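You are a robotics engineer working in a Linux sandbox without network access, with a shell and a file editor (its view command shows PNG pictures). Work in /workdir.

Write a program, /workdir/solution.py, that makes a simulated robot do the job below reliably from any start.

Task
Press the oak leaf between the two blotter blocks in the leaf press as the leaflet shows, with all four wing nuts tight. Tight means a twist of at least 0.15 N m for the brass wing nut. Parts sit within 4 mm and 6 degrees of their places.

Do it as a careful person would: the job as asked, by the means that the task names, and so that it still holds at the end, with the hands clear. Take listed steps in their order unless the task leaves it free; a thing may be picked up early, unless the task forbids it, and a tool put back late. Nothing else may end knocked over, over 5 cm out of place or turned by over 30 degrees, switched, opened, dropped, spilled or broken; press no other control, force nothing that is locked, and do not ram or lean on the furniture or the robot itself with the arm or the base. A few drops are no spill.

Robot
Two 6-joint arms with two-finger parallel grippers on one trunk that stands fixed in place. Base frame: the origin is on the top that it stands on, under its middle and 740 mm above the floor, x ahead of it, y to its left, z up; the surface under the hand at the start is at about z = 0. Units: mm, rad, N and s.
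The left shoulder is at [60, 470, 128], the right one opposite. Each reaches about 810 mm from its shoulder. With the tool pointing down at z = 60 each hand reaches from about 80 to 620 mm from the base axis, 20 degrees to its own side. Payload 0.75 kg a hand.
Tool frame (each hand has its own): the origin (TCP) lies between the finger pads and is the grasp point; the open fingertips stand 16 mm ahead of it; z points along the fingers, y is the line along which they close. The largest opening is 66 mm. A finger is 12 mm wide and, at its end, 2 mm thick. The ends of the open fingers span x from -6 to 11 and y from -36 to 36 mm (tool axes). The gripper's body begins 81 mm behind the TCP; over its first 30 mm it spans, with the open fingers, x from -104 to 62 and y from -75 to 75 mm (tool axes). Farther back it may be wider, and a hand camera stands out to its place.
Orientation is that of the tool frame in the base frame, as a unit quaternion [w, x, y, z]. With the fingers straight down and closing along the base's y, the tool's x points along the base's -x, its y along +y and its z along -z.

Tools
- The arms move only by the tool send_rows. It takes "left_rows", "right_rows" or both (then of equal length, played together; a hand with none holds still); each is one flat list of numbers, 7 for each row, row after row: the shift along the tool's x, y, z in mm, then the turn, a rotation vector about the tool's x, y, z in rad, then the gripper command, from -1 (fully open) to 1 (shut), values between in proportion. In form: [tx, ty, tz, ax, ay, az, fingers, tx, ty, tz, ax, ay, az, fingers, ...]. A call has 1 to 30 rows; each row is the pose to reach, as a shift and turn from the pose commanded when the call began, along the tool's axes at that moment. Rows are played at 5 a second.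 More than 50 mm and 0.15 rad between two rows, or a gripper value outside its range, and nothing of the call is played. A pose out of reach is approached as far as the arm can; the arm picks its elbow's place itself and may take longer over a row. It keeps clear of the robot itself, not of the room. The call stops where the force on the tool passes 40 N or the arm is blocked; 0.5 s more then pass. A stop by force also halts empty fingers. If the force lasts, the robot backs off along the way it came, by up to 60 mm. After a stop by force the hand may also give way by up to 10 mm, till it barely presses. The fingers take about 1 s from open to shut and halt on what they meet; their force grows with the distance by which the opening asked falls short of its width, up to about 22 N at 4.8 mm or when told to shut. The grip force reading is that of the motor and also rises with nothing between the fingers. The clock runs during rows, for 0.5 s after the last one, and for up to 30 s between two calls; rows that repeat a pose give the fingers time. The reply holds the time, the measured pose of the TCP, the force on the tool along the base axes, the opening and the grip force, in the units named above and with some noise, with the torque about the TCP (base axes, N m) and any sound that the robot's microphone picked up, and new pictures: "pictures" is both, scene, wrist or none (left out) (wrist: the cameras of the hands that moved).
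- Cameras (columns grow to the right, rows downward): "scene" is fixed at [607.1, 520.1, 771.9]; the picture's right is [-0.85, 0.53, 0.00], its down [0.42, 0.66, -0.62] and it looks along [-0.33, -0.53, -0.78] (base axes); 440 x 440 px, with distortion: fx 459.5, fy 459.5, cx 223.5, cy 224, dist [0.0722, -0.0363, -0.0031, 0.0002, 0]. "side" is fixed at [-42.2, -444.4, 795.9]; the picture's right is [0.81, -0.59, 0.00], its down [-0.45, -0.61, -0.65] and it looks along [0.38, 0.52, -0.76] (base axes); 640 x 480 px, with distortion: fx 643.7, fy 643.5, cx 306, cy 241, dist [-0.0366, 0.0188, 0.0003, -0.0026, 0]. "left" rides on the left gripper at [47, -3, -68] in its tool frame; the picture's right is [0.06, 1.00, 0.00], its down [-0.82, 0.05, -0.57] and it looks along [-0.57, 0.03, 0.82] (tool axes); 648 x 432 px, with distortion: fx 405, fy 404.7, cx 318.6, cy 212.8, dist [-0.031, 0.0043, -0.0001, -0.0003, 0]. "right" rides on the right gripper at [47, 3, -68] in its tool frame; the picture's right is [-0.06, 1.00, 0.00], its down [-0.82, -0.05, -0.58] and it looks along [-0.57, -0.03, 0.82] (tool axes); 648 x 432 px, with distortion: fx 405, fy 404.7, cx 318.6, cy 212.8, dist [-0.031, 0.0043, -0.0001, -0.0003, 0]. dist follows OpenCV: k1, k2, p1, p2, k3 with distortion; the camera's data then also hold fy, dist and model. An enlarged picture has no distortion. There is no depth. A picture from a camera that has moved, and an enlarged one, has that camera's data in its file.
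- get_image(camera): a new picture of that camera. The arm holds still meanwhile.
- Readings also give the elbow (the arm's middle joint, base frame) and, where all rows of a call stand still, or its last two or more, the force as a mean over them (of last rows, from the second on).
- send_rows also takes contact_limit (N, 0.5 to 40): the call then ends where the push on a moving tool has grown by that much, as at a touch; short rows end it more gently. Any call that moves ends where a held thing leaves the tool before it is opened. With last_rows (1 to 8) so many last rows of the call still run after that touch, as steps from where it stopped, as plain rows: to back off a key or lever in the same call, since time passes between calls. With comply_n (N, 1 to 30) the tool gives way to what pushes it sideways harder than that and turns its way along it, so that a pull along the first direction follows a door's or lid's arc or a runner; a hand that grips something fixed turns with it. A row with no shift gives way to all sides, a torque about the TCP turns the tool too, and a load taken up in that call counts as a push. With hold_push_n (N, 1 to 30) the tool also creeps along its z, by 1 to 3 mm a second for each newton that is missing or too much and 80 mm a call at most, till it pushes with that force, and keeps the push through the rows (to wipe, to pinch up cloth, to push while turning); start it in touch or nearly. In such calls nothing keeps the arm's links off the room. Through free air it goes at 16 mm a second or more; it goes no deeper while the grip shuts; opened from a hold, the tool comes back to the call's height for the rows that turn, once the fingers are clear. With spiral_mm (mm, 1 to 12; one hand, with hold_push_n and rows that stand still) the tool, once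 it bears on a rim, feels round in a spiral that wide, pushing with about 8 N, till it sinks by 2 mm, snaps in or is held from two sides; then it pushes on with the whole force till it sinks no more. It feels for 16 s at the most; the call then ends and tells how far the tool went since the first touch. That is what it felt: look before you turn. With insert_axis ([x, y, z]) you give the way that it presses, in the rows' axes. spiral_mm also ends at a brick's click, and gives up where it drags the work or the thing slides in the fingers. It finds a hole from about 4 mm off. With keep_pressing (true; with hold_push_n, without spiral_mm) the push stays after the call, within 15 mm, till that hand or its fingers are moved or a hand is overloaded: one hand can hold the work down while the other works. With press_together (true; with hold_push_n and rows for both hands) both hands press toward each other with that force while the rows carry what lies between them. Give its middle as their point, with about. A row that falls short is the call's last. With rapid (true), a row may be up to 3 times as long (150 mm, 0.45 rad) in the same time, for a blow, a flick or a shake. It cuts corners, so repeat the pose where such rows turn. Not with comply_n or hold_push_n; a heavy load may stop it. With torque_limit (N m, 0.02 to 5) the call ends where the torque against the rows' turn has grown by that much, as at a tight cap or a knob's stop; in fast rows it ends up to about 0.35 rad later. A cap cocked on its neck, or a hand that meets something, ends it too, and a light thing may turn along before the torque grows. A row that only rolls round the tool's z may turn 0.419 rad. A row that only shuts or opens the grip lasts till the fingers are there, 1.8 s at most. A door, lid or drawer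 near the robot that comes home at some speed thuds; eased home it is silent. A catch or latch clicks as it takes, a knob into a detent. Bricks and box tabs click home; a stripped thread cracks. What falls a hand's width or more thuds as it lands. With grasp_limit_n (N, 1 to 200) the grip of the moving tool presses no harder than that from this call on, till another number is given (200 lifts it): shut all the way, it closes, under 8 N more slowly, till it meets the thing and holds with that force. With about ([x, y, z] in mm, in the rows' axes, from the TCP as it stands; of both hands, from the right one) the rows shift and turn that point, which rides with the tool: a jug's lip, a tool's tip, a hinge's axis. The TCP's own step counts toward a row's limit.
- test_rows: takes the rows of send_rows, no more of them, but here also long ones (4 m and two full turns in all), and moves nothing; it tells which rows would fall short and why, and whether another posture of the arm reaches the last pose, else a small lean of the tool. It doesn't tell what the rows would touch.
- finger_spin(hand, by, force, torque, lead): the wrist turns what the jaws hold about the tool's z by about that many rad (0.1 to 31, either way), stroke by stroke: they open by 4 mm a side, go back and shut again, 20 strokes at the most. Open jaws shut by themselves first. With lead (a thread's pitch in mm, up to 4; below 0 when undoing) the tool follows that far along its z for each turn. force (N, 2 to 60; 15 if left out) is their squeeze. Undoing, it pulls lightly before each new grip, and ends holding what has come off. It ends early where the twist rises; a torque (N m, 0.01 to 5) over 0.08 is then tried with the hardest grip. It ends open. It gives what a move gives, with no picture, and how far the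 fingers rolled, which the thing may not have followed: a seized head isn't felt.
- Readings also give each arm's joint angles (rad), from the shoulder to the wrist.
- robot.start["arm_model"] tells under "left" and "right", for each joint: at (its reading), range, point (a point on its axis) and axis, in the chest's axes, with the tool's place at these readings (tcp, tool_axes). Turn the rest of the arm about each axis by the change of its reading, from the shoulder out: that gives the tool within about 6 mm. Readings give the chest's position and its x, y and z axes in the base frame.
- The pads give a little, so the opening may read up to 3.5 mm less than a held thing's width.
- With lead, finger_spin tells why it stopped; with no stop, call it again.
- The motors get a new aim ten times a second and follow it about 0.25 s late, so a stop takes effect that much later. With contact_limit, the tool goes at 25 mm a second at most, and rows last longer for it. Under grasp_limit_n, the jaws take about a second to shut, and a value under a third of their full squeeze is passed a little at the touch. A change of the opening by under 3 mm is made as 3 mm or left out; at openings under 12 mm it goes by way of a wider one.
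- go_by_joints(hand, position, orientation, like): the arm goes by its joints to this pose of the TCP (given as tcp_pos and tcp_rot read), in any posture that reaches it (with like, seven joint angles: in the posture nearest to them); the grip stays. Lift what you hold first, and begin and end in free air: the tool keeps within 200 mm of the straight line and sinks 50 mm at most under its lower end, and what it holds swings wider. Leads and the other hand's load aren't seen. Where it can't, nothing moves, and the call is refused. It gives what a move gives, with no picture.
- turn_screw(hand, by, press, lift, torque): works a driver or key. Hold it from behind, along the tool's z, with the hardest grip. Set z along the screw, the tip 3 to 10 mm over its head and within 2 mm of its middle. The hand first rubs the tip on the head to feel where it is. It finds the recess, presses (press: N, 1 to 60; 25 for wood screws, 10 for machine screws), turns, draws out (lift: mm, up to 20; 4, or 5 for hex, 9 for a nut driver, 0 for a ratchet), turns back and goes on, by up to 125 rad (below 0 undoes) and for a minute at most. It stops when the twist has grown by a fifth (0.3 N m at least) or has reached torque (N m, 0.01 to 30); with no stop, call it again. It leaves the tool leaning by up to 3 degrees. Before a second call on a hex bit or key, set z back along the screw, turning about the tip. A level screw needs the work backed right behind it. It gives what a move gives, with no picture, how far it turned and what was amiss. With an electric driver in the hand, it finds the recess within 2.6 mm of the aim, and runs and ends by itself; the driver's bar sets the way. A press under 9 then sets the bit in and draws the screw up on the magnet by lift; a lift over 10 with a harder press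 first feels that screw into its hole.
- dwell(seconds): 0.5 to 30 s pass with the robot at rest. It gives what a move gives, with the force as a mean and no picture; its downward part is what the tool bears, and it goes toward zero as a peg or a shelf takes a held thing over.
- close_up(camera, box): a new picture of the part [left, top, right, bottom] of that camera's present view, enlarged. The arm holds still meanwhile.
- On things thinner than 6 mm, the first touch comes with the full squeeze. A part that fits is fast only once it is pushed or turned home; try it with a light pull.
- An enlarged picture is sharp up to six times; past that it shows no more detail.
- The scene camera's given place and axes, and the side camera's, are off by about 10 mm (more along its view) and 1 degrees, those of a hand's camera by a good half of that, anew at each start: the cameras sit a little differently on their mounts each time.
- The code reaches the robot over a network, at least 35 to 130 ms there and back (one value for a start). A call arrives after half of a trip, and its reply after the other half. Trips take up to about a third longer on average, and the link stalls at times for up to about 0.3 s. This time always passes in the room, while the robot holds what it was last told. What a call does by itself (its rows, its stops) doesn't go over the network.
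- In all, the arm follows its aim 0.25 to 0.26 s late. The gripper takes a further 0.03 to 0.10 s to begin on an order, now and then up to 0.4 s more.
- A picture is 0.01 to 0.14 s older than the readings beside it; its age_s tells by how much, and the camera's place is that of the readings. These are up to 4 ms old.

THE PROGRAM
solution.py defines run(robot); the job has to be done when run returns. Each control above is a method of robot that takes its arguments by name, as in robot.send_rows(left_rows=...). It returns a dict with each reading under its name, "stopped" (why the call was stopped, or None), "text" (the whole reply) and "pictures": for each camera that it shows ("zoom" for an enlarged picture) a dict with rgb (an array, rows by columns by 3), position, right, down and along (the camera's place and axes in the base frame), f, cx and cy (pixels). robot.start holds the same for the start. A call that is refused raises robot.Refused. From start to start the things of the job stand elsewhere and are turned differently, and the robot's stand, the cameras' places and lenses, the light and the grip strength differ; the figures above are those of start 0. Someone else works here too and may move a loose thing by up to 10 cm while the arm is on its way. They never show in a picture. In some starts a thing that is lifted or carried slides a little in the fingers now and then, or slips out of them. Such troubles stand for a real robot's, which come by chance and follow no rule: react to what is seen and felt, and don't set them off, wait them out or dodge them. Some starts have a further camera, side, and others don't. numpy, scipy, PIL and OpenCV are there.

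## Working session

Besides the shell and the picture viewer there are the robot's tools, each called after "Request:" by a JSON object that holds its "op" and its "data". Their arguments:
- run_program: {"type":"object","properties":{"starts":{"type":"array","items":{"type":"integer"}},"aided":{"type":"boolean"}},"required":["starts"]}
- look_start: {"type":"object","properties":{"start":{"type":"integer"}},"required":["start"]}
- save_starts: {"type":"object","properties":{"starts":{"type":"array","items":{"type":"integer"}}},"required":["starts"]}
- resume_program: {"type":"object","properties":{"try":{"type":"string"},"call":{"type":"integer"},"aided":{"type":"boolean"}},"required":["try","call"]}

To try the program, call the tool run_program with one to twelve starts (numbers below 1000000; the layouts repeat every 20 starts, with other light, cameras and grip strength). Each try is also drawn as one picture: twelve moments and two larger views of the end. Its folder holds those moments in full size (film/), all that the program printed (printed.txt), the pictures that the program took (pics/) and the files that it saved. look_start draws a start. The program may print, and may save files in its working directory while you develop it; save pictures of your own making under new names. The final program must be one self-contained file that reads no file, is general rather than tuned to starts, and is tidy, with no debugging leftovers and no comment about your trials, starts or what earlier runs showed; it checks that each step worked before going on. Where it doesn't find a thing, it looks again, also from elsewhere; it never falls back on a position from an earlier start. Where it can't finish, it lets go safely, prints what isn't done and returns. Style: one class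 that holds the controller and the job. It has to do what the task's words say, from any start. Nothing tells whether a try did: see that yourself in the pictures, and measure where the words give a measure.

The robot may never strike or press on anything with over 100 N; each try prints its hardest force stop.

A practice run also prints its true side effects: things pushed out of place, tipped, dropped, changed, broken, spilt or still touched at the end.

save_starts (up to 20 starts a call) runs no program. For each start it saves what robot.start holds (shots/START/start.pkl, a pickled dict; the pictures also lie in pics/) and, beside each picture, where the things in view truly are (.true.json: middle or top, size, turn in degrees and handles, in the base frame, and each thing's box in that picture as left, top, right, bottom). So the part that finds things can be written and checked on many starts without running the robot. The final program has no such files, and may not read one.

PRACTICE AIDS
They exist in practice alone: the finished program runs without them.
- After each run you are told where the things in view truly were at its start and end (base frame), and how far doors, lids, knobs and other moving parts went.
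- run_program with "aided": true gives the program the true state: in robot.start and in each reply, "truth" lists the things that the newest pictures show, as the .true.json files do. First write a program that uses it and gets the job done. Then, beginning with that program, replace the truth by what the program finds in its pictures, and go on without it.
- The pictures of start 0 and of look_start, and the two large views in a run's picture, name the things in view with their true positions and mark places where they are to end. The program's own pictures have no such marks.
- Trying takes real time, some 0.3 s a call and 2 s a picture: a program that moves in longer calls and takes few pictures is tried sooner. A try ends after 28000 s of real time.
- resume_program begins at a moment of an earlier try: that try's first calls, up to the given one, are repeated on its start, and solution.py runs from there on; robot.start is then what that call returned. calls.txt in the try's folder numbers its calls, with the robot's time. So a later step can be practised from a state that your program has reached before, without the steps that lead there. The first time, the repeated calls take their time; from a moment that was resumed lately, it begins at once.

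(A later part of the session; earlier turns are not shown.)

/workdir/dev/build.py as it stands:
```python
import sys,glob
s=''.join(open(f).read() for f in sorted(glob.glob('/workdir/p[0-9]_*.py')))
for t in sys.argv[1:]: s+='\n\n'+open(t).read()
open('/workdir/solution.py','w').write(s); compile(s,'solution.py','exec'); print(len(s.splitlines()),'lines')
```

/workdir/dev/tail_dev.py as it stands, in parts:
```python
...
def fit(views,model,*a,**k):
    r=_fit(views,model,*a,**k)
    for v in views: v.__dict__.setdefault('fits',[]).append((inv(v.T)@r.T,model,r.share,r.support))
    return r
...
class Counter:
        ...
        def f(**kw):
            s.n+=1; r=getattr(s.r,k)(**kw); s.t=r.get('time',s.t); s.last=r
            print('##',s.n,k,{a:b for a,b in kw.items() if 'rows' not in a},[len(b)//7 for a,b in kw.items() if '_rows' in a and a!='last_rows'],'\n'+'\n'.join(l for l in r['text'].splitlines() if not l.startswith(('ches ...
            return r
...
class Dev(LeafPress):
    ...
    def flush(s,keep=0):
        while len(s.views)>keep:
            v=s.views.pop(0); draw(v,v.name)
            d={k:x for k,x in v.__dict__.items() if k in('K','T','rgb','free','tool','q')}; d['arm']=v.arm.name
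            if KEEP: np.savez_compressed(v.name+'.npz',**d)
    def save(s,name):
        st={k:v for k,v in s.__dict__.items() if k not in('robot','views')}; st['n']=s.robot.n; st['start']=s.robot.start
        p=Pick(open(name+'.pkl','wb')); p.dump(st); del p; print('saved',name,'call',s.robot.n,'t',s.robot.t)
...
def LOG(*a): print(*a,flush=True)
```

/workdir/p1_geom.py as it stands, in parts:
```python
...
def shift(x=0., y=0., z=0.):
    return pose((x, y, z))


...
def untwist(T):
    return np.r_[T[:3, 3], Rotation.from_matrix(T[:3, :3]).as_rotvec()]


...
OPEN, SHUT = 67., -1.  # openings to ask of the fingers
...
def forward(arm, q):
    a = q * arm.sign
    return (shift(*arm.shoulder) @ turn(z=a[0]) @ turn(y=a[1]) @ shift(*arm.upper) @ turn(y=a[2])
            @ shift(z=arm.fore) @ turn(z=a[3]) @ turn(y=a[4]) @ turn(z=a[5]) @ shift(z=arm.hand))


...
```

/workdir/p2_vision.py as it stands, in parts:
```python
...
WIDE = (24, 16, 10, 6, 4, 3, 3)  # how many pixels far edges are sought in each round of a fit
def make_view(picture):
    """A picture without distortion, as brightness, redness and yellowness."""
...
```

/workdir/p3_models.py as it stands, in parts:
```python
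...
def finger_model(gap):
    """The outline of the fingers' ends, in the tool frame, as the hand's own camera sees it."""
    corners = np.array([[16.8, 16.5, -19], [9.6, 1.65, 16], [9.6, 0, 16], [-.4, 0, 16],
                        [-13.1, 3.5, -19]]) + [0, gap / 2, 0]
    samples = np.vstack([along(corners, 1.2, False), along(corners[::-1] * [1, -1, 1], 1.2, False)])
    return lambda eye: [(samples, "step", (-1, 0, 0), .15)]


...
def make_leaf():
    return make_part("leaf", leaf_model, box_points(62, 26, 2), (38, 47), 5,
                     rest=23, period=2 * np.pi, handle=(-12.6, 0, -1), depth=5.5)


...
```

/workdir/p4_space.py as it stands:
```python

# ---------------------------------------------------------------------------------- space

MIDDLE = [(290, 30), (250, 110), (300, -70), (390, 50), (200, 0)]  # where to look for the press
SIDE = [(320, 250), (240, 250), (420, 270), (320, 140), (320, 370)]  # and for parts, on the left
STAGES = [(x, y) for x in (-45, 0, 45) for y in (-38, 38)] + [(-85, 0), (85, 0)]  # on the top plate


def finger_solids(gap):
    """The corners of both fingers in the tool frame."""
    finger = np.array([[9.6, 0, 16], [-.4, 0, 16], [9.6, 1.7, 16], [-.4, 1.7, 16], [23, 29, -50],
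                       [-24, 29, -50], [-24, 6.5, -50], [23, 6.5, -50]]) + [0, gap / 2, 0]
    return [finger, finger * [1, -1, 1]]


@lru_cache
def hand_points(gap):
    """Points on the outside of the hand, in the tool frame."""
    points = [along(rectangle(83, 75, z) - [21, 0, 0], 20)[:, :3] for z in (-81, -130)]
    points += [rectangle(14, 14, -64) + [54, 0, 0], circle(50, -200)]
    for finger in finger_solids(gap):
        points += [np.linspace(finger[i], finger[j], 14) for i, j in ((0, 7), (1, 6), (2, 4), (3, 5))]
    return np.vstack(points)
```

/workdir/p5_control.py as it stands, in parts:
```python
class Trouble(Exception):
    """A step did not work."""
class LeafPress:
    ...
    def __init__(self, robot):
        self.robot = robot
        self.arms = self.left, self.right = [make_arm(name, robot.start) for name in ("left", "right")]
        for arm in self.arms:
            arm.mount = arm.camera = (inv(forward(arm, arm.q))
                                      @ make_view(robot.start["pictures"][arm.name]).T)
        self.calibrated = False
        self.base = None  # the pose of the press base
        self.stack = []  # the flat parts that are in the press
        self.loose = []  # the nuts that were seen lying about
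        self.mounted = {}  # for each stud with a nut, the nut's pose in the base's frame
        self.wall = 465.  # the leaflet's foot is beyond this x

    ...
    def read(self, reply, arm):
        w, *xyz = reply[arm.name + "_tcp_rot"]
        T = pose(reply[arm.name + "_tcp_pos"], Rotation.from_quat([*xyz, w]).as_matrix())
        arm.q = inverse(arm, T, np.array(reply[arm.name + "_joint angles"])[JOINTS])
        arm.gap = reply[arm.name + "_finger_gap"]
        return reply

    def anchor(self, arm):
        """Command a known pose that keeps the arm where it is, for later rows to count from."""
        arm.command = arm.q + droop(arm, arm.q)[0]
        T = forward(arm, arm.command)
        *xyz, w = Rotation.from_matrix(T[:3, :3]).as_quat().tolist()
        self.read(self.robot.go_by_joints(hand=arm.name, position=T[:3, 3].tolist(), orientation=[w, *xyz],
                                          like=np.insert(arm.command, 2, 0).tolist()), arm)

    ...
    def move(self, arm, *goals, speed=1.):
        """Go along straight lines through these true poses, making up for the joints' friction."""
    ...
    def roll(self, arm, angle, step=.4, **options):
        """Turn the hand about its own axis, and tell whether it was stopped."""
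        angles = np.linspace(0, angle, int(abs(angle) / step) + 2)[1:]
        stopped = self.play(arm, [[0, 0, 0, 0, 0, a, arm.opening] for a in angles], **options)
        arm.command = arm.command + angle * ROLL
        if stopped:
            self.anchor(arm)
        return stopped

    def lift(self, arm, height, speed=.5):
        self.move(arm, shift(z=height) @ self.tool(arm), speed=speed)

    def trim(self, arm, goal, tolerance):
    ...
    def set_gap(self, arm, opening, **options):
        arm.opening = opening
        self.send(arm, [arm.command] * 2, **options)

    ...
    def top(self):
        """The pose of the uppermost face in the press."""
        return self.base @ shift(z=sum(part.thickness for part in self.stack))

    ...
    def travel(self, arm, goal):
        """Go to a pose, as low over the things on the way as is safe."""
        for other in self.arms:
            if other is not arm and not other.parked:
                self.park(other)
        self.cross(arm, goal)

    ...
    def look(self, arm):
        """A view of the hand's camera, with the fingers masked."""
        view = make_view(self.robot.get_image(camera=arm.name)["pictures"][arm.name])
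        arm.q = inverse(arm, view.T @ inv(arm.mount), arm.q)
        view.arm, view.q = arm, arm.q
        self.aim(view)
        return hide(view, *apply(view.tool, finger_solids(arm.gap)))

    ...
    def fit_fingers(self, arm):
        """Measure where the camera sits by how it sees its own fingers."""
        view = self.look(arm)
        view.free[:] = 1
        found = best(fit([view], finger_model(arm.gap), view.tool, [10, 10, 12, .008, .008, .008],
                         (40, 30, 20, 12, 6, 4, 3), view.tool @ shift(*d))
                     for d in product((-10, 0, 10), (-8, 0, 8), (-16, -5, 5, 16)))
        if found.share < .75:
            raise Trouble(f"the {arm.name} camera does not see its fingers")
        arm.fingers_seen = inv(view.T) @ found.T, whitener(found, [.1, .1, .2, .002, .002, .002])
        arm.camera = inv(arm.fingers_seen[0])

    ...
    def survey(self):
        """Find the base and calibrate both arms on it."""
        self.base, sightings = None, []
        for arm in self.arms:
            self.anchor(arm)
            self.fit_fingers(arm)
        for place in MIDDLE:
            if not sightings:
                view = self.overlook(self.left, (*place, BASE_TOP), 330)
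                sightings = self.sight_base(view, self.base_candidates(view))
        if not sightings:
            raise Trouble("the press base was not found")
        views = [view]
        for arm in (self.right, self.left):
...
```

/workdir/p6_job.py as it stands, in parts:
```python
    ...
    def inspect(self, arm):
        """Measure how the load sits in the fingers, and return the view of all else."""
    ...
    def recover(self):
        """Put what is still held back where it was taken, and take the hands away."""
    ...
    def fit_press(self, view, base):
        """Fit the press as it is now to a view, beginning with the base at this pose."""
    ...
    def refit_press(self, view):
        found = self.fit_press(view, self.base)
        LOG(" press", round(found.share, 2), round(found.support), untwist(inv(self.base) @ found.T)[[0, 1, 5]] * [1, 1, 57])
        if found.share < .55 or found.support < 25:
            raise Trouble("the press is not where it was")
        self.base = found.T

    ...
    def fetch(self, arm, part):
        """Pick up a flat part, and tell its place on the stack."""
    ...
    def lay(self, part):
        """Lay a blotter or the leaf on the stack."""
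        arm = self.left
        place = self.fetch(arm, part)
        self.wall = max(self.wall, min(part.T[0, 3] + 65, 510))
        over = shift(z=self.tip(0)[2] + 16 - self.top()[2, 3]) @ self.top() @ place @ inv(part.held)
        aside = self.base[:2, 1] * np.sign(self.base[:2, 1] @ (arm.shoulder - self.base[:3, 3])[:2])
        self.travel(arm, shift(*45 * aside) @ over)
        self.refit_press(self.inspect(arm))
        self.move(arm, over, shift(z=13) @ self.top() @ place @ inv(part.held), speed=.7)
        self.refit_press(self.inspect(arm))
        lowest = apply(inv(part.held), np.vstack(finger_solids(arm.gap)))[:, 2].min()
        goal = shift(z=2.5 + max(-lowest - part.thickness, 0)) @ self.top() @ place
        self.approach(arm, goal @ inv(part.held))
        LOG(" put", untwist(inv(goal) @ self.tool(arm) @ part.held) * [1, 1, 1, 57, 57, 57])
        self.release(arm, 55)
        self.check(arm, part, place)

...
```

```bash
cd /workdir && python3 - <<'EOF'
s=open('p5_control.py').read()
s=s.replace('''        for arm in self.arms:
            arm.mount = arm.camera = (inv(forward(arm, arm.q))
                                      @ make_view(robot.start["pictures"][arm.name]).T)
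''','')
s=s.replace('''        view = self.look(arm)
        view.free[:] = 1
''','''        self.anchor(arm)
        self.set_gap(arm, OPEN)
        view = make_view(self.robot.get_image(camera=arm.name)["pictures"][arm.name])
        tool = forward(arm, arm.q)
        arm.mount = inv(tool) @ view.T
''')
s=s.replace("fit([view], finger_model(arm.gap), view.tool, [10, 10, 12, .008, .008, .008],\n                         (40, 30, 20, 12, 6, 4, 3), view.tool @ shift(*d))","fit([view], finger_model(arm.gap), tool, [10, 10, 12, .008, .008, .008],\n                         (40, 30, 20, 12, 6, 4, 3), tool @ shift(*d))")
s=s.replace('''            self.anchor(arm)
            self.fit_fingers(arm)''','''            self.fit_fingers(arm)''')
open('p5_control.py','w').write(s)
s=open('p6_job.py').read()
s=s.replace('''        self.refit_press(self.inspect(arm))
        self.move(arm, over,''','''        found = self.fit_press(self.inspect(arm), self.base)
        LOG(" aside", round(found.share, 2), round(found.support), untwist(inv(self.base) @ found.T)[[0, 1, 5]] * [1, 1, 57])
        if found.share < .4 or norm(found.T[:3, 3] - self.base[:3, 3]) > 8:
            raise Trouble("the press is not where it was")
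        self.move(arm, over,''').replace("shift(*45 * aside)","shift(*55 * aside)")
open('p6_job.py','w').write(s)
EOF
cat > dev/tail_a.py <<'EOF'
def run(robot):
    J=Dev(robot); arm=J.left
    try:
        J.survey(); J.save('cal')
        part=make_leaf()
        for handle,gaps,sq,depth in (((13.9,0,-1),(47,55),5,5.5),((-12.6,0,-1),(38,47),5,5.5),((13.9,0,-1),(47,55),12,5.5)):
            part.handle,part.gaps,part.squeeze,part.depth=handle,gaps,sq,depth
            print('=====',handle,sq)
            try:
                place=J.fetch(arm,part); h0=part.held
                for k in range(8):
                    J.travel(arm,(shift(z=25)@part.T if k%2 else shift(z=58)@J.top()@place)@inv(part.held))
                    v=J.look(arm); f=fit([v],part.model,v.tool@part.held,[3,3,2,.06,.06,.06],WIDE); part.held=inv(v.tool)@f.T
                    print(k,untwist(inv(h0)@part.held)*[1,1,1,57,57,57],arm.gap)
            except Trouble as e: print('TROUBLE',e,J.robot.n)
            J.recover()
    finally: J.flush()
EOF
python3 dev/build.py dev/tail_dev.py dev/tail_a.py
```

```text
1341 lines
```

Request:
{"op": "run_program", "data": {"starts": [18,11,19,4,9,14]}}

```text
start 18: the program ran to its end; ended at 230 s after 117 calls; force stops 0; side effects: none; picture: runs/023_start18/film.png
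truly, at the start (base frame, mm): leaf press base middle [251.0, 48.0, 40.0], turned 66.0 degrees; blotter block middle [210.0, 255.0, 26.0], turned -89.0 degrees; blotter block middle [390.0, 258.0, 26.0], turned -89.0 degrees; orange oak leaf middle [300.0, 261.0, 22.0], turned -89.0 degrees; press top plate middle [239.0, -220.0, 43.0], turned -89.0 degrees; brass wing nut middle [343.0, -178.0, 20.0], turned -89.0 degrees; brass wing nut middle [413.0, -177.0, 20.0], turned -89.0 degrees; brass wing nut middle [345.0, -258.0, 20.0], turned -89.0 degrees; brass wing nut middle [415.0, -256.0, 20.0], turned -89.0 degrees; press parts board middle [310.0, 21.0, 11.0], turned -89.0 degrees; leaf press leaflet middle [575.0, -15.0, 133.0], turned -90.0 degrees; striped runner middle [341.0, 480.0, 15.0], its own corners [[341.0, 455.0, 1.0], [194.0, 528.0, 25.0], [211.0, 397.0, 1.0], [498.0, 448.0, 1.0]], 25% lying open
truly, at the end (base frame, mm): leaf press base middle [251.0, 48.0, 40.0], turned 66.0 degrees; blotter block middle [210.0, 255.0, 26.0], turned -89.0 degrees; blotter block middle [390.0, 258.0, 26.0], turned -89.0 degrees; orange oak leaf middle [271.0, 173.0, 40.0], turned -95.0 degrees; press top plate middle [239.0, -220.0, 43.0], turned -89.0 degrees; brass wing nut middle [343.0, -178.0, 20.0], turned -89.0 degrees; brass wing nut middle [413.0, -177.0, 20.0], turned -89.0 degrees; brass wing nut middle [345.0, -258.0, 20.0], turned -89.0 degrees; brass wing nut middle [415.0, -256.0, 20.0], turned -89.0 degrees; striped runner middle [341.0, 480.0, 15.0], its own corners [[341.0, 455.0, 1.0], [194.0, 528.0, 25.0], [211.0, 397.0, 1.0], [498.0, 448.0, 1.0]], 25% lying open; press parts board middle [310.0, 21.0, 11.0], turned -89.0 degrees
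misfit0 0.5859937376203905 11 [256.03  48.47  30.35  65.93   0.  ]
misfit 0.5849487739709752 11 [256.05  48.47  30.36  65.93   0.  ]
saved cal call 33 t 83.1
===== (13.9, 0, -1) 5
leaf [304.55 256.38  25.6  -88.87   0.3 ]
 refit 0.88 94 [-1.76 -0.19 -0.16  0.28  0.3   0.14]
 at [-0.36  0.42 -2.5 ]
0 [-2.04 -0.19 -0.42  1.35 -0.34 -0.81] 51.5
1 [-1.84 -0.1  -0.74  0.79 -0.2  -0.85] 51.5
2 [-1.85  0.   -1.02  0.94 -1.14 -0.96] 51.5
3 [-1.8  -0.1  -0.95  0.69 -0.47 -0.84] 51.5
4 [-5.62  0.47 -1.92  1.26 -2.73 -2.58] 51.5
5 [-5.45  0.28 -1.84  1.41 -1.76 -2.32] 51.5
6 [-5.6   0.39 -1.99  1.28 -2.74 -2.49] 51.5
7 [-5.48  0.29 -1.8   1.42 -1.79 -2.31] 51.5
===== (-12.6, 0, -1) 5
leaf [304.71 257.72  26.09 -89.1    0.35]
 refit 0.86 117 [-2.1  -0.48 -0.92  0.31  0.45 -0.01]
 at [-0.01  0.4  -1.67]
0 [ 1.51  0.68  0.06  0.06  0.29 -0.35] 42.9
1 [ 1.57  0.57 -0.1   0.43  0.18 -0.45] 42.9
TROUBLE the left arm was stopped: stopped in row 10 (left hand): the held thing left the tool; the commanded pose is now the measured one 92
===== (13.9, 0, -1) 12
TROUBLE the leaf was not found 112

start 11: the program ran to its end; ended at 329 s after 147 calls; force stops 0; side effects: none; picture: runs/023_start11/film.png
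truly, at the start (base frame, mm): leaf press base middle [277.0, -8.0, 40.0], turned -179.0 degrees; blotter block middle [222.0, 228.0, 26.0], turned -93.0 degrees; blotter block middle [402.0, 220.0, 26.0], turned -93.0 degrees; orange oak leaf middle [312.0, 229.0, 22.0], turned -93.0 degrees; press top plate middle [221.0, -247.0, 43.0], turned -93.0 degrees; brass wing nut middle [328.0, -212.0, 20.0], turned -93.0 degrees; brass wing nut middle [398.0, -215.0, 20.0], turned -93.0 degrees; brass wing nut middle [340.0, -297.0, 16.0], turned 118.0 degrees; brass wing nut middle [394.0, -295.0, 20.0], turned -93.0 degrees; press parts board middle [306.0, -11.0, 11.0], turned -93.0 degrees; leaf press leaflet middle [575.0, -15.0, 133.0], turned -90.0 degrees
truly, at the end (base frame, mm): leaf press base middle [277.0, -8.0, 40.0], turned -179.0 degrees; blotter block middle [222.0, 228.0, 26.0], turned -93.0 degrees; blotter block middle [402.0, 220.0, 26.0], turned -93.0 degrees; orange oak leaf middle [313.0, 224.0, 22.0], turned -93.0 degrees; press top plate middle [221.0, -247.0, 43.0], turned -93.0 degrees; brass wing nut middle [328.0, -212.0, 20.0], turned -93.0 degrees; brass wing nut middle [398.0, -215.0, 20.0], turned -93.0 degrees; brass wing nut middle [340.0, -297.0, 16.0], turned 118.0 degrees; brass wing nut middle [394.0, -295.0, 20.0], turned -93.0 degrees; striped runner middle [341.0, 479.0, 15.0], its own corners [[341.0, 455.0, 1.0], [194.0, 528.0, 25.0], [211.0, 397.0, 1.0], [498.0, 447.0, 1.0]], 25% lying open; press parts board middle [306.0, -11.0, 11.0], turned -93.0 degrees
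misfit0 0.7476792890539595 11 [270.78  -7.48  29.47   0.68   0.  ]
misfit 0.747360072309139 11 [270.78  -7.49  29.47   0.68   0.  ]
saved cal call 32 t 83.2
===== (13.9, 0, -1) 5
leaf [306.87 224.6   23.55 -93.04   0.13]
 refit 0.87 86 [-0.73  1.35  0.01 -0.08  0.29 -0.34]
 at [-0.09  0.42 -0.19]
0 [-1.69  0.09  0.68 -0.21  0.17  0.22] 51.5
1 [-1.57  0.03  0.77 -0.44  1.01  0.18] 51.5
2 [-1.68  0.09  0.98 -0.37  0.86  0.2 ] 51.5
3 [-1.57  0.03  0.78 -0.48  1.06  0.18] 51.5
4 [-1.57 -0.09  0.58  0.22  0.25  0.48] 51.5
5 [-1.57  0.04  0.79 -0.43  1.03  0.2 ] 51.5
6 [-5.88  0.22 -0.59  1.26 -1.75 -1.1 ] 51.5
7 [-5.79  0.32 -0.72  0.37 -1.05 -1.23] 51.5
===== (-12.6, 0, -1) 5
leaf [307.28 222.1   22.71 -92.94   0.17]
 refit 0.86 110 [-1.44  1.28  0.67  0.02  0.19 -0.2 ]
 at [-0.05 -0.47 -0.41]
0 [-1.11  0.4   0.48 -0.64  0.55 -0.15] 43.9
1 [-1.07  0.34  0.34 -0.17  0.36 -0.3 ] 43.9
2 [-1.1   0.41  0.47 -0.63  0.54 -0.18] 43.9
3 [-1.04  0.33  0.32 -0.17  0.38 -0.31] 43.9
4 [ 1.77  0.31  0.2  -0.94  0.52 -0.44] 43.0
5 [ 1.82  0.33  0.06 -0.93  0.4  -0.38] 43.0
6 [ 1.78  0.34  0.2  -1.04  0.59 -0.4 ] 43.0
7 [ 1.82  0.34  0.08 -0.96  0.46 -0.39] 43.0
===== (13.9, 0, -1) 12
leaf [307.93 220.48  23.07 -93.1    0.45]
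 refit 0.88 85 [-0.92  1.26  0.47 -0.08  0.22 -0.3 ]
 at [-0.09  0.36 -0.81]
0 [-1.95  0.18  0.55  0.03  0.22  0.68] 51.2
1 [-1.94  0.25  0.66 -0.42  1.05  0.49] 51.2
2 [-1.95  0.17  0.54 -0.05  0.25  0.7 ] 51.2
3 [-4.51  0.56 -0.02  0.14  0.35 -0.81] 51.2
4 [-4.59  0.51  0.01  0.72 -0.45 -0.73] 51.2
5 [-4.49  0.56 -0.07  0.14  0.3  -0.79] 51.2
6 [-4.58  0.47  0.06  0.9  -0.4  -0.69] 51.2
7 [-7.13  0.42 -0.54  1.   -0.65 -0.21] 51.2

start 19: the program ran to its end; ended at 274 s after 150 calls; force stops 0; side effects: none; picture: runs/023_start19/film.png
truly, at the start (base frame, mm): leaf press base middle [251.0, 67.0, 40.0], turned 104.0 degrees; blotter block middle [212.0, 284.0, 26.0], turned -91.0 degrees; blotter block middle [392.0, 280.0, 26.0], turned -91.0 degrees; orange oak leaf middle [302.0, 287.0, 22.0], turned -91.0 degrees; press top plate middle [221.0, -191.0, 43.0], turned -91.0 degrees; brass wing nut middle [327.0, -154.0, 20.0], turned -91.0 degrees; brass wing nut middle [397.0, -155.0, 20.0], turned -91.0 degrees; brass wing nut middle [312.0, -249.0, 16.0], turned -128.0 degrees; brass wing nut middle [392.0, -263.0, 16.0], turned -113.0 degrees; press parts board middle [302.0, 47.0, 11.0], turned -91.0 degrees; leaf press leaflet middle [575.0, 35.0, 133.0], turned -90.0 degrees
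truly, at the end (base frame, mm): leaf press base middle [251.0, 67.0, 40.0], turned 104.0 degrees; blotter block middle [212.0, 284.0, 26.0], turned -91.0 degrees; blotter block middle [392.0, 280.0, 26.0], turned -91.0 degrees; orange oak leaf middle [299.0, 288.0, 22.0], turned -91.0 degrees; press top plate middle [221.0, -191.0, 43.0], turned -91.0 degrees; brass wing nut middle [327.0, -154.0, 20.0], turned -91.0 degrees; brass wing nut middle [397.0, -155.0, 20.0], turned -91.0 degrees; brass wing nut middle [312.0, -249.0, 16.0], turned -128.0 degrees; brass wing nut middle [392.0, -263.0, 16.0], turned -113.0 degrees; striped runner middle [341.0, 530.0, 15.0], its own corners [[341.0, 505.0, 1.0], [194.0, 578.0, 25.0], [211.0, 447.0, 1.0], [498.0, 498.0, 1.0]], 25% lying open; press parts board middle [302.0, 47.0, 11.0], turned -91.0 degrees; leaf press leaflet middle [575.0, 35.0, 133.0], turned -90.0 degrees
misfit0 0.7323104052700045 11 [249.25  68.8   29.21 104.79   0.  ]
misfit 0.7328459645022511 11 [249.24  68.81  29.21 104.79   0.  ]
saved cal call 33 t 84.7
===== (13.9, 0, -1) 5
leaf [298.54 284.39  23.8  -90.41   0.58]
 refit 0.8 81 [-0.74 -1.03  0.85  0.18  0.76  0.01]
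 at [ 0.64 -0.14 -1.35]
0 [ 0.26 -0.02 -0.18  0.46  0.29 -0.74] 51.3
1 [ 0.22  0.08  0.12  0.35  1.26 -0.81] 51.3
2 [ 0.14  0.02  0.23  0.4   1.11 -0.79] 51.3
3 [ 0.24  0.1   0.05  0.22  1.25 -0.83] 51.3
4 [ 0.3  -0.09 -0.1   1.    0.78 -0.74] 51.3
5 [ 0.22  0.1   0.05  0.24  1.26 -0.84] 51.3
6 [ 0.25 -0.01 -0.05  0.56  0.96 -0.78] 51.3
7 [ 0.19  0.13  0.13  0.23  1.34 -0.86] 51.3
===== (-12.6, 0, -1) 5
leaf [297.5  285.4   23.93 -90.33   1.36]
 refit 0.78 103 [-0.4  -0.66  0.3   0.23  0.66  0.09]
 at [ 0.17 -0.13 -1.24]
0 [ 1.14 -0.3   0.24 -0.37  0.8   1.27] 42.9
1 [ 1.16 -0.34  0.06  0.04  0.78  1.18] 42.9
2 [ 1.17 -0.32  0.23 -0.19  0.95  1.21] 42.9
3 [ 1.14 -0.32  0.06 -0.07  0.79  1.2 ] 42.9
4 [ 1.14 -0.39  0.19  0.11  0.96  1.06] 42.9
5 [ 1.13 -0.31  0.04 -0.06  0.76  1.21] 42.9
6 [ 1.13 -0.36  0.19 -0.05  1.01  1.13] 42.9
7 [ 1.11 -0.33  0.08 -0.1   0.81  1.16] 42.9
===== (13.9, 0, -1) 12
leaf [296.12 285.39  24.09 -90.21   1.34]
 refit 0.77 79 [-0.41 -1.1   0.67  0.32  0.59 -0.05]
 at [ 0.47 -0.08 -0.95]
0 [ 0.6   0.24  0.05  0.99  0.35 -0.53] 51.3
1 [ 0.71  0.34  0.06  0.44  1.22 -0.72] 51.3
2 [ 0.81  0.13 -0.35  0.91  0.57 -0.57] 51.3
3 [ 0.75  0.37 -0.02  0.34  1.2  -0.73] 51.3
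4 [ 0.59  0.21 -0.03  0.91  0.4  -0.52] 51.3
5 [ 0.68  0.33  0.06  0.44  1.22 -0.71] 51.3
6 [ 0.62  0.22 -0.35  0.32  0.07 -0.6 ] 51.3
7 [ 0.68  0.35 -0.    0.4   1.16 -0.72] 51.3

start 4: the program ran to its end; ended at 349 s after 149 calls; force stops 0; side effects: none; picture: runs/023_start4/film.png
truly, at the start (base frame, mm): leaf press base middle [297.0, 29.0, 40.0], turned 25.0 degrees; blotter block middle [210.0, 220.0, 26.0], turned -90.0 degrees; blotter block middle [390.0, 220.0, 26.0], turned -90.0 degrees; orange oak leaf middle [300.0, 225.0, 22.0], turned -90.0 degrees; press top plate middle [230.0, -255.0, 43.0], turned -90.0 degrees; brass wing nut middle [335.0, -215.0, 20.0], turned -90.0 degrees; brass wing nut middle [405.0, -215.0, 20.0], turned -90.0 degrees; brass wing nut middle [335.0, -295.0, 20.0], turned -90.0 degrees; brass wing nut middle [405.0, -295.0, 20.0], turned -90.0 degrees; press parts board middle [305.0, -15.0, 11.0], turned -90.0 degrees; leaf press leaflet middle [561.0, 4.0, 133.0], turned -89.0 degrees
truly, at the end (base frame, mm): leaf press base middle [297.0, 29.0, 40.0], turned 25.0 degrees; blotter block middle [210.0, 220.0, 26.0], turned -90.0 degrees; blotter block middle [390.0, 220.0, 26.0], turned -90.0 degrees; orange oak leaf middle [304.0, 223.0, 22.0], turned -91.0 degrees; press top plate middle [230.0, -255.0, 43.0], turned -90.0 degrees; brass wing nut middle [335.0, -215.0, 20.0], turned -90.0 degrees; brass wing nut middle [405.0, -215.0, 20.0], turned -90.0 degrees; brass wing nut middle [335.0, -295.0, 20.0], turned -90.0 degrees; brass wing nut middle [405.0, -295.0, 20.0], turned -90.0 degrees; striped runner middle [341.0, 479.0, 15.0], its own corners [[341.0, 455.0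, 1.0], [194.0, 528.0, 25.0], [211.0, 397.0, 1.0], [498.0, 447.0, 1.0]], 25% lying open; press parts board middle [305.0, -15.0, 11.0], turned -90.0 degrees
misfit0 0.5482189978487043 11 [294.94  23.85  30.58  24.51   0.  ]
misfit 0.5481875309284404 11 [294.92  23.84  30.58  24.51   0.  ]
saved cal call 32 t 79.9
===== (13.9, 0, -1) 5
leaf [299.62 214.75  27.32 -90.57   0.23]
 refit 0.9 94 [-2.1   0.43 -1.15  0.24  0.47 -0.1 ]
 at [-0.48  0.15 -0.24]
0 [-0.91 -0.21  0.04  0.38  0.67  0.62] 51.6
1 [-0.71 -0.24 -0.57  0.14 -0.04  0.68] 51.6
2 [-0.88 -0.16  0.08  0.17  0.92  0.56] 51.6
3 [-0.72 -0.27 -0.47  0.25  0.19  0.73] 51.6
4 [-0.84 -0.18  0.    0.28  0.81  0.62] 51.6
5 [-0.67 -0.24 -0.5   0.18  0.23  0.67] 51.6
6 [-0.84 -0.18 -0.03  0.14  0.56  0.57] 51.6
7 [-0.67 -0.26 -0.55  0.25  0.04  0.71] 51.6
===== (-12.6, 0, -1) 5
leaf [300.84 214.51  27.02 -90.73   0.22]
 refit 0.89 120 [-2.32  0.26 -0.91  0.25  0.47 -0.11]
 at [ 0.3  -0.07 -1.54]
0 [-1.51  0.05 -0.27  0.08  0.41 -0.35] 43.5
1 [-1.51  0.02 -0.26  0.24  0.74 -0.35] 43.5
2 [-1.52  0.03 -0.22  0.34  0.49 -0.35] 43.5
3 [-1.42  0.05 -0.38  0.21  0.65 -0.33] 43.5
4 [-1.45  0.06 -0.39  0.15  0.29 -0.3 ] 43.5
5 [-1.36  0.05 -0.4   0.23  0.73 -0.34] 43.5
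6 [-1.39  0.06 -0.49  0.31  0.35 -0.34] 43.5
7 [-1.32  0.04 -0.41  0.21  0.78 -0.38] 43.5
===== (13.9, 0, -1) 12
leaf [302.32 213.53  26.55 -90.89   0.22]
 refit 0.9 93 [-2.44  0.16 -0.3   0.1   0.3  -0.09]
 at [-0.02  0.59 -0.56]
0 [-0.68 -0.06  0.19  0.37  0.81  0.64] 51.3
1 [-0.5  -0.13 -0.46  0.14  0.01  0.79] 51.3
2 [-0.76 -0.    0.42 -0.07  1.11  0.62] 51.3
3 [-0.51 -0.14 -0.44  0.11  0.07  0.83] 51.3
4 [-0.59 -0.    0.08  0.03  0.78  0.63] 51.3
5 [-0.47 -0.13 -0.46  0.16  0.03  0.81] 51.3
6 [-0.63 -0.04  0.1   0.22  0.71  0.71] 51.3
7 [-0.51 -0.13 -0.45  0.02 -0.03  0.8 ] 51.3

start 9: the program ran to its end; ended at 293 s after 149 calls; force stops 0; side effects: none; picture: runs/023_start9/film.png
truly, at the start (base frame, mm): leaf press base middle [255.0, 85.0, 40.0], turned -90.0 degrees; blotter block middle [210.0, 320.0, 26.0], turned -90.0 degrees; blotter block middle [390.0, 320.0, 26.0], turned -90.0 degrees; orange oak leaf middle [300.0, 325.0, 22.0], turned -90.0 degrees; press top plate middle [230.0, -155.0, 43.0], turned -90.0 degrees; brass wing nut middle [335.0, -115.0, 20.0], turned -90.0 degrees; brass wing nut middle [405.0, -115.0, 20.0], turned -90.0 degrees; brass wing nut middle [335.0, -195.0, 20.0], turned -90.0 degrees; brass wing nut middle [423.0, -216.0, 16.0], turned -118.0 degrees; press parts board middle [305.0, 85.0, 11.0], turned -90.0 degrees; leaf press leaflet middle [566.0, 109.0, 133.0], turned -91.0 degrees
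truly, at the end (base frame, mm): leaf press base middle [255.0, 85.0, 40.0], turned -90.0 degrees; blotter block middle [210.0, 320.0, 26.0], turned -90.0 degrees; blotter block middle [390.0, 320.0, 26.0], turned -90.0 degrees; orange oak leaf middle [304.0, 329.0, 22.0], turned -90.0 degrees; press top plate middle [230.0, -155.0, 43.0], turned -90.0 degrees; brass wing nut middle [335.0, -115.0, 20.0], turned -90.0 degrees; brass wing nut middle [405.0, -115.0, 20.0], turned -90.0 degrees; brass wing nut middle [335.0, -195.0, 20.0], turned -90.0 degrees; brass wing nut middle [423.0, -216.0, 16.0], turned -118.0 degrees; striped runner middle [341.0, 580.0, 15.0], its own corners [[341.0, 555.0, 1.0], [194.0, 628.0, 25.0], [211.0, 497.0, 1.0], [498.0, 548.0, 1.0]], 25% lying open; press parts board middle [305.0, 85.0, 11.0], turned -90.0 degrees; leaf press leaflet middle [566.0, 109.0, 133.0], turned -91.0 degrees
misfit0 0.7577084880168387 11 [254.6   84.37  30.53  89.54   0.  ]
misfit 0.7573993909651676 11 [254.6   84.37  30.54  89.54   0.  ]
saved cal call 34 t 88.4
===== (13.9, 0, -1) 5
leaf [301.4  319.46  25.04 -90.47   0.74]
 refit 0.88 85 [-2.31 -0.49  0.14  0.14  0.32 -0.1 ]
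 at [-0.01 -0.3  -0.46]
0 [ 0.84 -0.09  1.06  0.5   1.04  0.44] 51.5
1 [ 0.96 -0.04  0.71  0.28  0.75  0.48] 51.5
2 [ 0.67 -0.14  1.38  0.52  1.29  0.51] 51.5
3 [ 0.88 -0.07  0.8   0.33  0.79  0.45] 51.5
4 [ 0.79 -0.05  1.06  0.4   0.99  0.4 ] 51.5
5 [ 0.84 -0.08  0.87  0.34  0.86  0.45] 51.5
6 [ 0.69 -0.01  1.24  0.34  1.16  0.37] 51.5
7 [ 0.82 -0.05  0.86  0.27  0.86  0.43] 51.5
===== (-12.6, 0, -1) 5
leaf [302.26 320.16  25.99 -90.69   0.33]
 refit 0.8 102 [-2.44 -0.16 -1.06  0.24  0.17 -0.05]
 at [-0.29  0.3  -0.92]
0 [ 1.48  0.37  0.32 -0.06 -0.14 -0.76] 43.1
1 [ 1.51  0.3   0.29  0.6   0.2  -0.87] 43.1
2 [ 1.51  0.34  0.34  0.2   0.16 -0.85] 43.1
3 [ 1.5   0.29  0.28  0.58  0.24 -0.91] 43.1
4 [ 1.47  0.37  0.36  0.19 -0.13 -0.78] 43.1
5 [ 1.48  0.27  0.3   0.59  0.28 -0.93] 43.1
6 [ 1.46  0.35  0.4   0.2   0.24 -0.78] 43.1
7 [ 1.47  0.28  0.28  0.63  0.31 -0.93] 43.1
===== (13.9, 0, -1) 12
leaf [303.59 321.93  25.9  -90.63   0.57]
 refit 0.86 83 [-2.38 -0.39 -0.98  0.17  0.15 -0.14]
 at [ 0.34  0.37 -0.65]
0 [ 0.73 -0.29  1.16  0.57  1.26  0.7 ] 51.2
1 [ 0.76 -0.22  0.88  0.38  0.97  0.68] 51.2
2 [ 0.66 -0.35  1.33  0.7   1.42  0.77] 51.2
3 [ 0.73 -0.23  0.91  0.4   0.96  0.68] 51.2
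4 [ 0.72 -0.27  1.09  0.49  1.18  0.69] 51.2
5 [ 0.79 -0.21  0.77  0.33  0.83  0.69] 51.2
6 [ 0.62 -0.31  1.26  0.6   1.28  0.75] 51.2
7 [ 0.68 -0.22  0.91  0.37  0.95  0.67] 51.2

start 14: the program ran to its end; ended at 352 s after 152 calls; force stops 0; side effects: none; picture: runs/023_start14/film.png
truly, at the start (base frame, mm): leaf press base middle [295.0, 74.0, 40.0], turned 14.0 degrees; blotter block middle [263.0, 282.0, 26.0], turned -90.0 degrees; blotter block middle [443.0, 282.0, 26.0], turned -90.0 degrees; orange oak leaf middle [353.0, 287.0, 22.0], turned -90.0 degrees; press top plate middle [284.0, -193.0, 43.0], turned -90.0 degrees; brass wing nut middle [388.0, -153.0, 20.0], turned -90.0 degrees; brass wing nut middle [458.0, -153.0, 20.0], turned -90.0 degrees; brass wing nut middle [381.0, -222.0, 16.0], turned -79.0 degrees; brass wing nut middle [444.0, -220.0, 16.0], turned -172.0 degrees; press parts board middle [358.0, 47.0, 11.0], turned -90.0 degrees; leaf press leaflet middle [623.0, 29.0, 133.0], turned -91.0 degrees
truly, at the end (base frame, mm): leaf press base middle [295.0, 74.0, 40.0], turned 14.0 degrees; blotter block middle [263.0, 282.0, 26.0], turned -90.0 degrees; blotter block middle [443.0, 282.0, 26.0], turned -90.0 degrees; orange oak leaf middle [355.0, 290.0, 22.0], turned -90.0 degrees; press top plate middle [284.0, -193.0, 43.0], turned -90.0 degrees; brass wing nut middle [388.0, -153.0, 20.0], turned -90.0 degrees; brass wing nut middle [458.0, -153.0, 20.0], turned -90.0 degrees; brass wing nut middle [381.0, -222.0, 16.0], turned -79.0 degrees; brass wing nut middle [444.0, -220.0, 16.0], turned -172.0 degrees; striped runner middle [391.0, 529.0, 15.0], its own corners [[391.0, 505.0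, 1.0], [244.0, 578.0, 25.0], [261.0, 447.0, 1.0], [548.0, 497.0, 1.0]], 25% lying open; press parts board middle [358.0, 47.0, 11.0], turned -90.0 degrees
misfit0 0.6855638525799834 11 [294.47  75.57  29.95  13.89   0.  ]
misfit 0.6875127108013577 11 [294.47  75.57  29.95  13.89   0.  ]
saved cal call 32 t 83.5
===== (13.9, 0, -1) 5
leaf [352.48 284.    23.67 -89.65   1.13]
 refit 0.84 88 [-1.77 -1.21 -0.01  0.3   0.41 -0.08]
 at [-0.5   0.13 -0.09]
0 [0.85 0.04 0.85 0.35 0.85 0.43] 51.5
1 [1.06 0.13 0.35 0.2  0.53 0.45] 51.5
2 [1.03 0.1  0.53 0.32 0.68 0.54] 51.5
3 [-3.14  0.42 -0.57  0.96 -1.01 -0.9 ] 51.5
4 [-3.09  0.4  -0.73  1.03 -1.43 -0.89] 51.5
5 [-5.47  0.62 -1.64  1.36 -2.35 -1.36] 51.5
6 [-5.94  0.66 -1.8   1.15 -3.09 -1.52] 51.5
7 [-5.9   0.61 -1.77  1.3  -2.5  -1.47] 51.5
===== (-12.6, 0, -1) 5
leaf [353.46 285.4   24.34 -89.92   0.24]
 refit 0.81 112 [-1.88 -1.09 -0.23  0.19  0.51  0.01]
 at [ 0.35 -0.34 -0.88]
0 [ 1.14 -0.42 -0.17  0.2   0.2   0.32] 43.0
1 [ 1.27 -0.44 -0.26  0.21  0.28  0.32] 43.0
2 [ 1.18 -0.46 -0.35  0.7   0.01  0.21] 43.0
3 [ 1.26 -0.46 -0.24  0.24  0.32  0.3 ] 43.0
4 [ 1.22 -0.45 -0.21  0.53  0.25  0.25] 43.0
5 [ 1.29 -0.45 -0.26  0.2   0.39  0.3 ] 43.0
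6 [ 1.21 -0.45 -0.28  0.52  0.25  0.22] 43.0
7 [ 1.33 -0.46 -0.28  0.21  0.5   0.26] 43.0
===== (13.9, 0, -1) 12
leaf [353.95 286.22  23.87 -89.85   0.77]
 refit 0.83 87 [-1.66 -1.04 -0.17  0.25  0.28 -0.07]
 at [-0.01  0.42 -1.04]
0 [0.47 0.29 0.97 0.51 0.84 0.66] 51.3
1 [-2.43  0.78  0.15  0.83  0.05 -0.78] 51.3
2 [-7.36  0.91 -1.18  1.87 -2.06 -0.97] 51.1
3 [-7.36  0.83 -1.1   2.12 -1.74 -0.87] 51.1
4 [-7.39  0.82 -1.24  2.14 -2.4  -0.87] 51.1
5 [-7.35  0.85 -1.08  2.06 -1.71 -0.9 ] 51.1
6 [-7.36  0.88 -1.29  2.33 -2.59 -0.91] 51.1
7 [-7.35  0.84 -1.13  2.1  -1.77 -0.92] 51.1
```

```bash
cd /workdir && wc -l dev/*.py && cat dev/p1_geom.py dev/p2_vision.py
```

```text
   14 dev/an1.py
   20 dev/an2.py
   30 dev/an3.py
   27 dev/an4.py
   53 dev/an5.py
   20 dev/an6.py
   32 dev/an7.py
   30 dev/an8.py
    9 dev/an9.py
   33 dev/base0.py
    4 dev/build.py
   25 dev/kin.py
   23 dev/lib.py
   13 dev/mont.py
  224 dev/p5_old.py
   61 dev/p6_old.py
   13 dev/t1.py
   12 dev/t2.py
   16 dev/t3.py
   48 dev/t4.py
    4 dev/t5.py
    8 dev/t6.py
   14 dev/t7.py
   17 dev/tail_a.py
   21 dev/tail_ctl.py
   52 dev/tail_dev.py
  101 dev/vis0.py
  924 totalcat: dev/p1_geom.py: No such file or directory
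cat: dev/p2_vision.py: No such file or directory
```

```bash
cd /workdir && cat dev/p3_models.py dev/p4_space.py
```

```text
cat: dev/p3_models.py: No such file or directory
cat: dev/p4_space.py: No such file or directory
```

```bash
cd /workdir && cat dev/p5_control.py
```

```text
cat: dev/p5_control.py: No such file or directory
```

```bash
cd /workdir && cat dev/p6_job.py
```

```text
cat: dev/p6_job.py: No such file or directory
```

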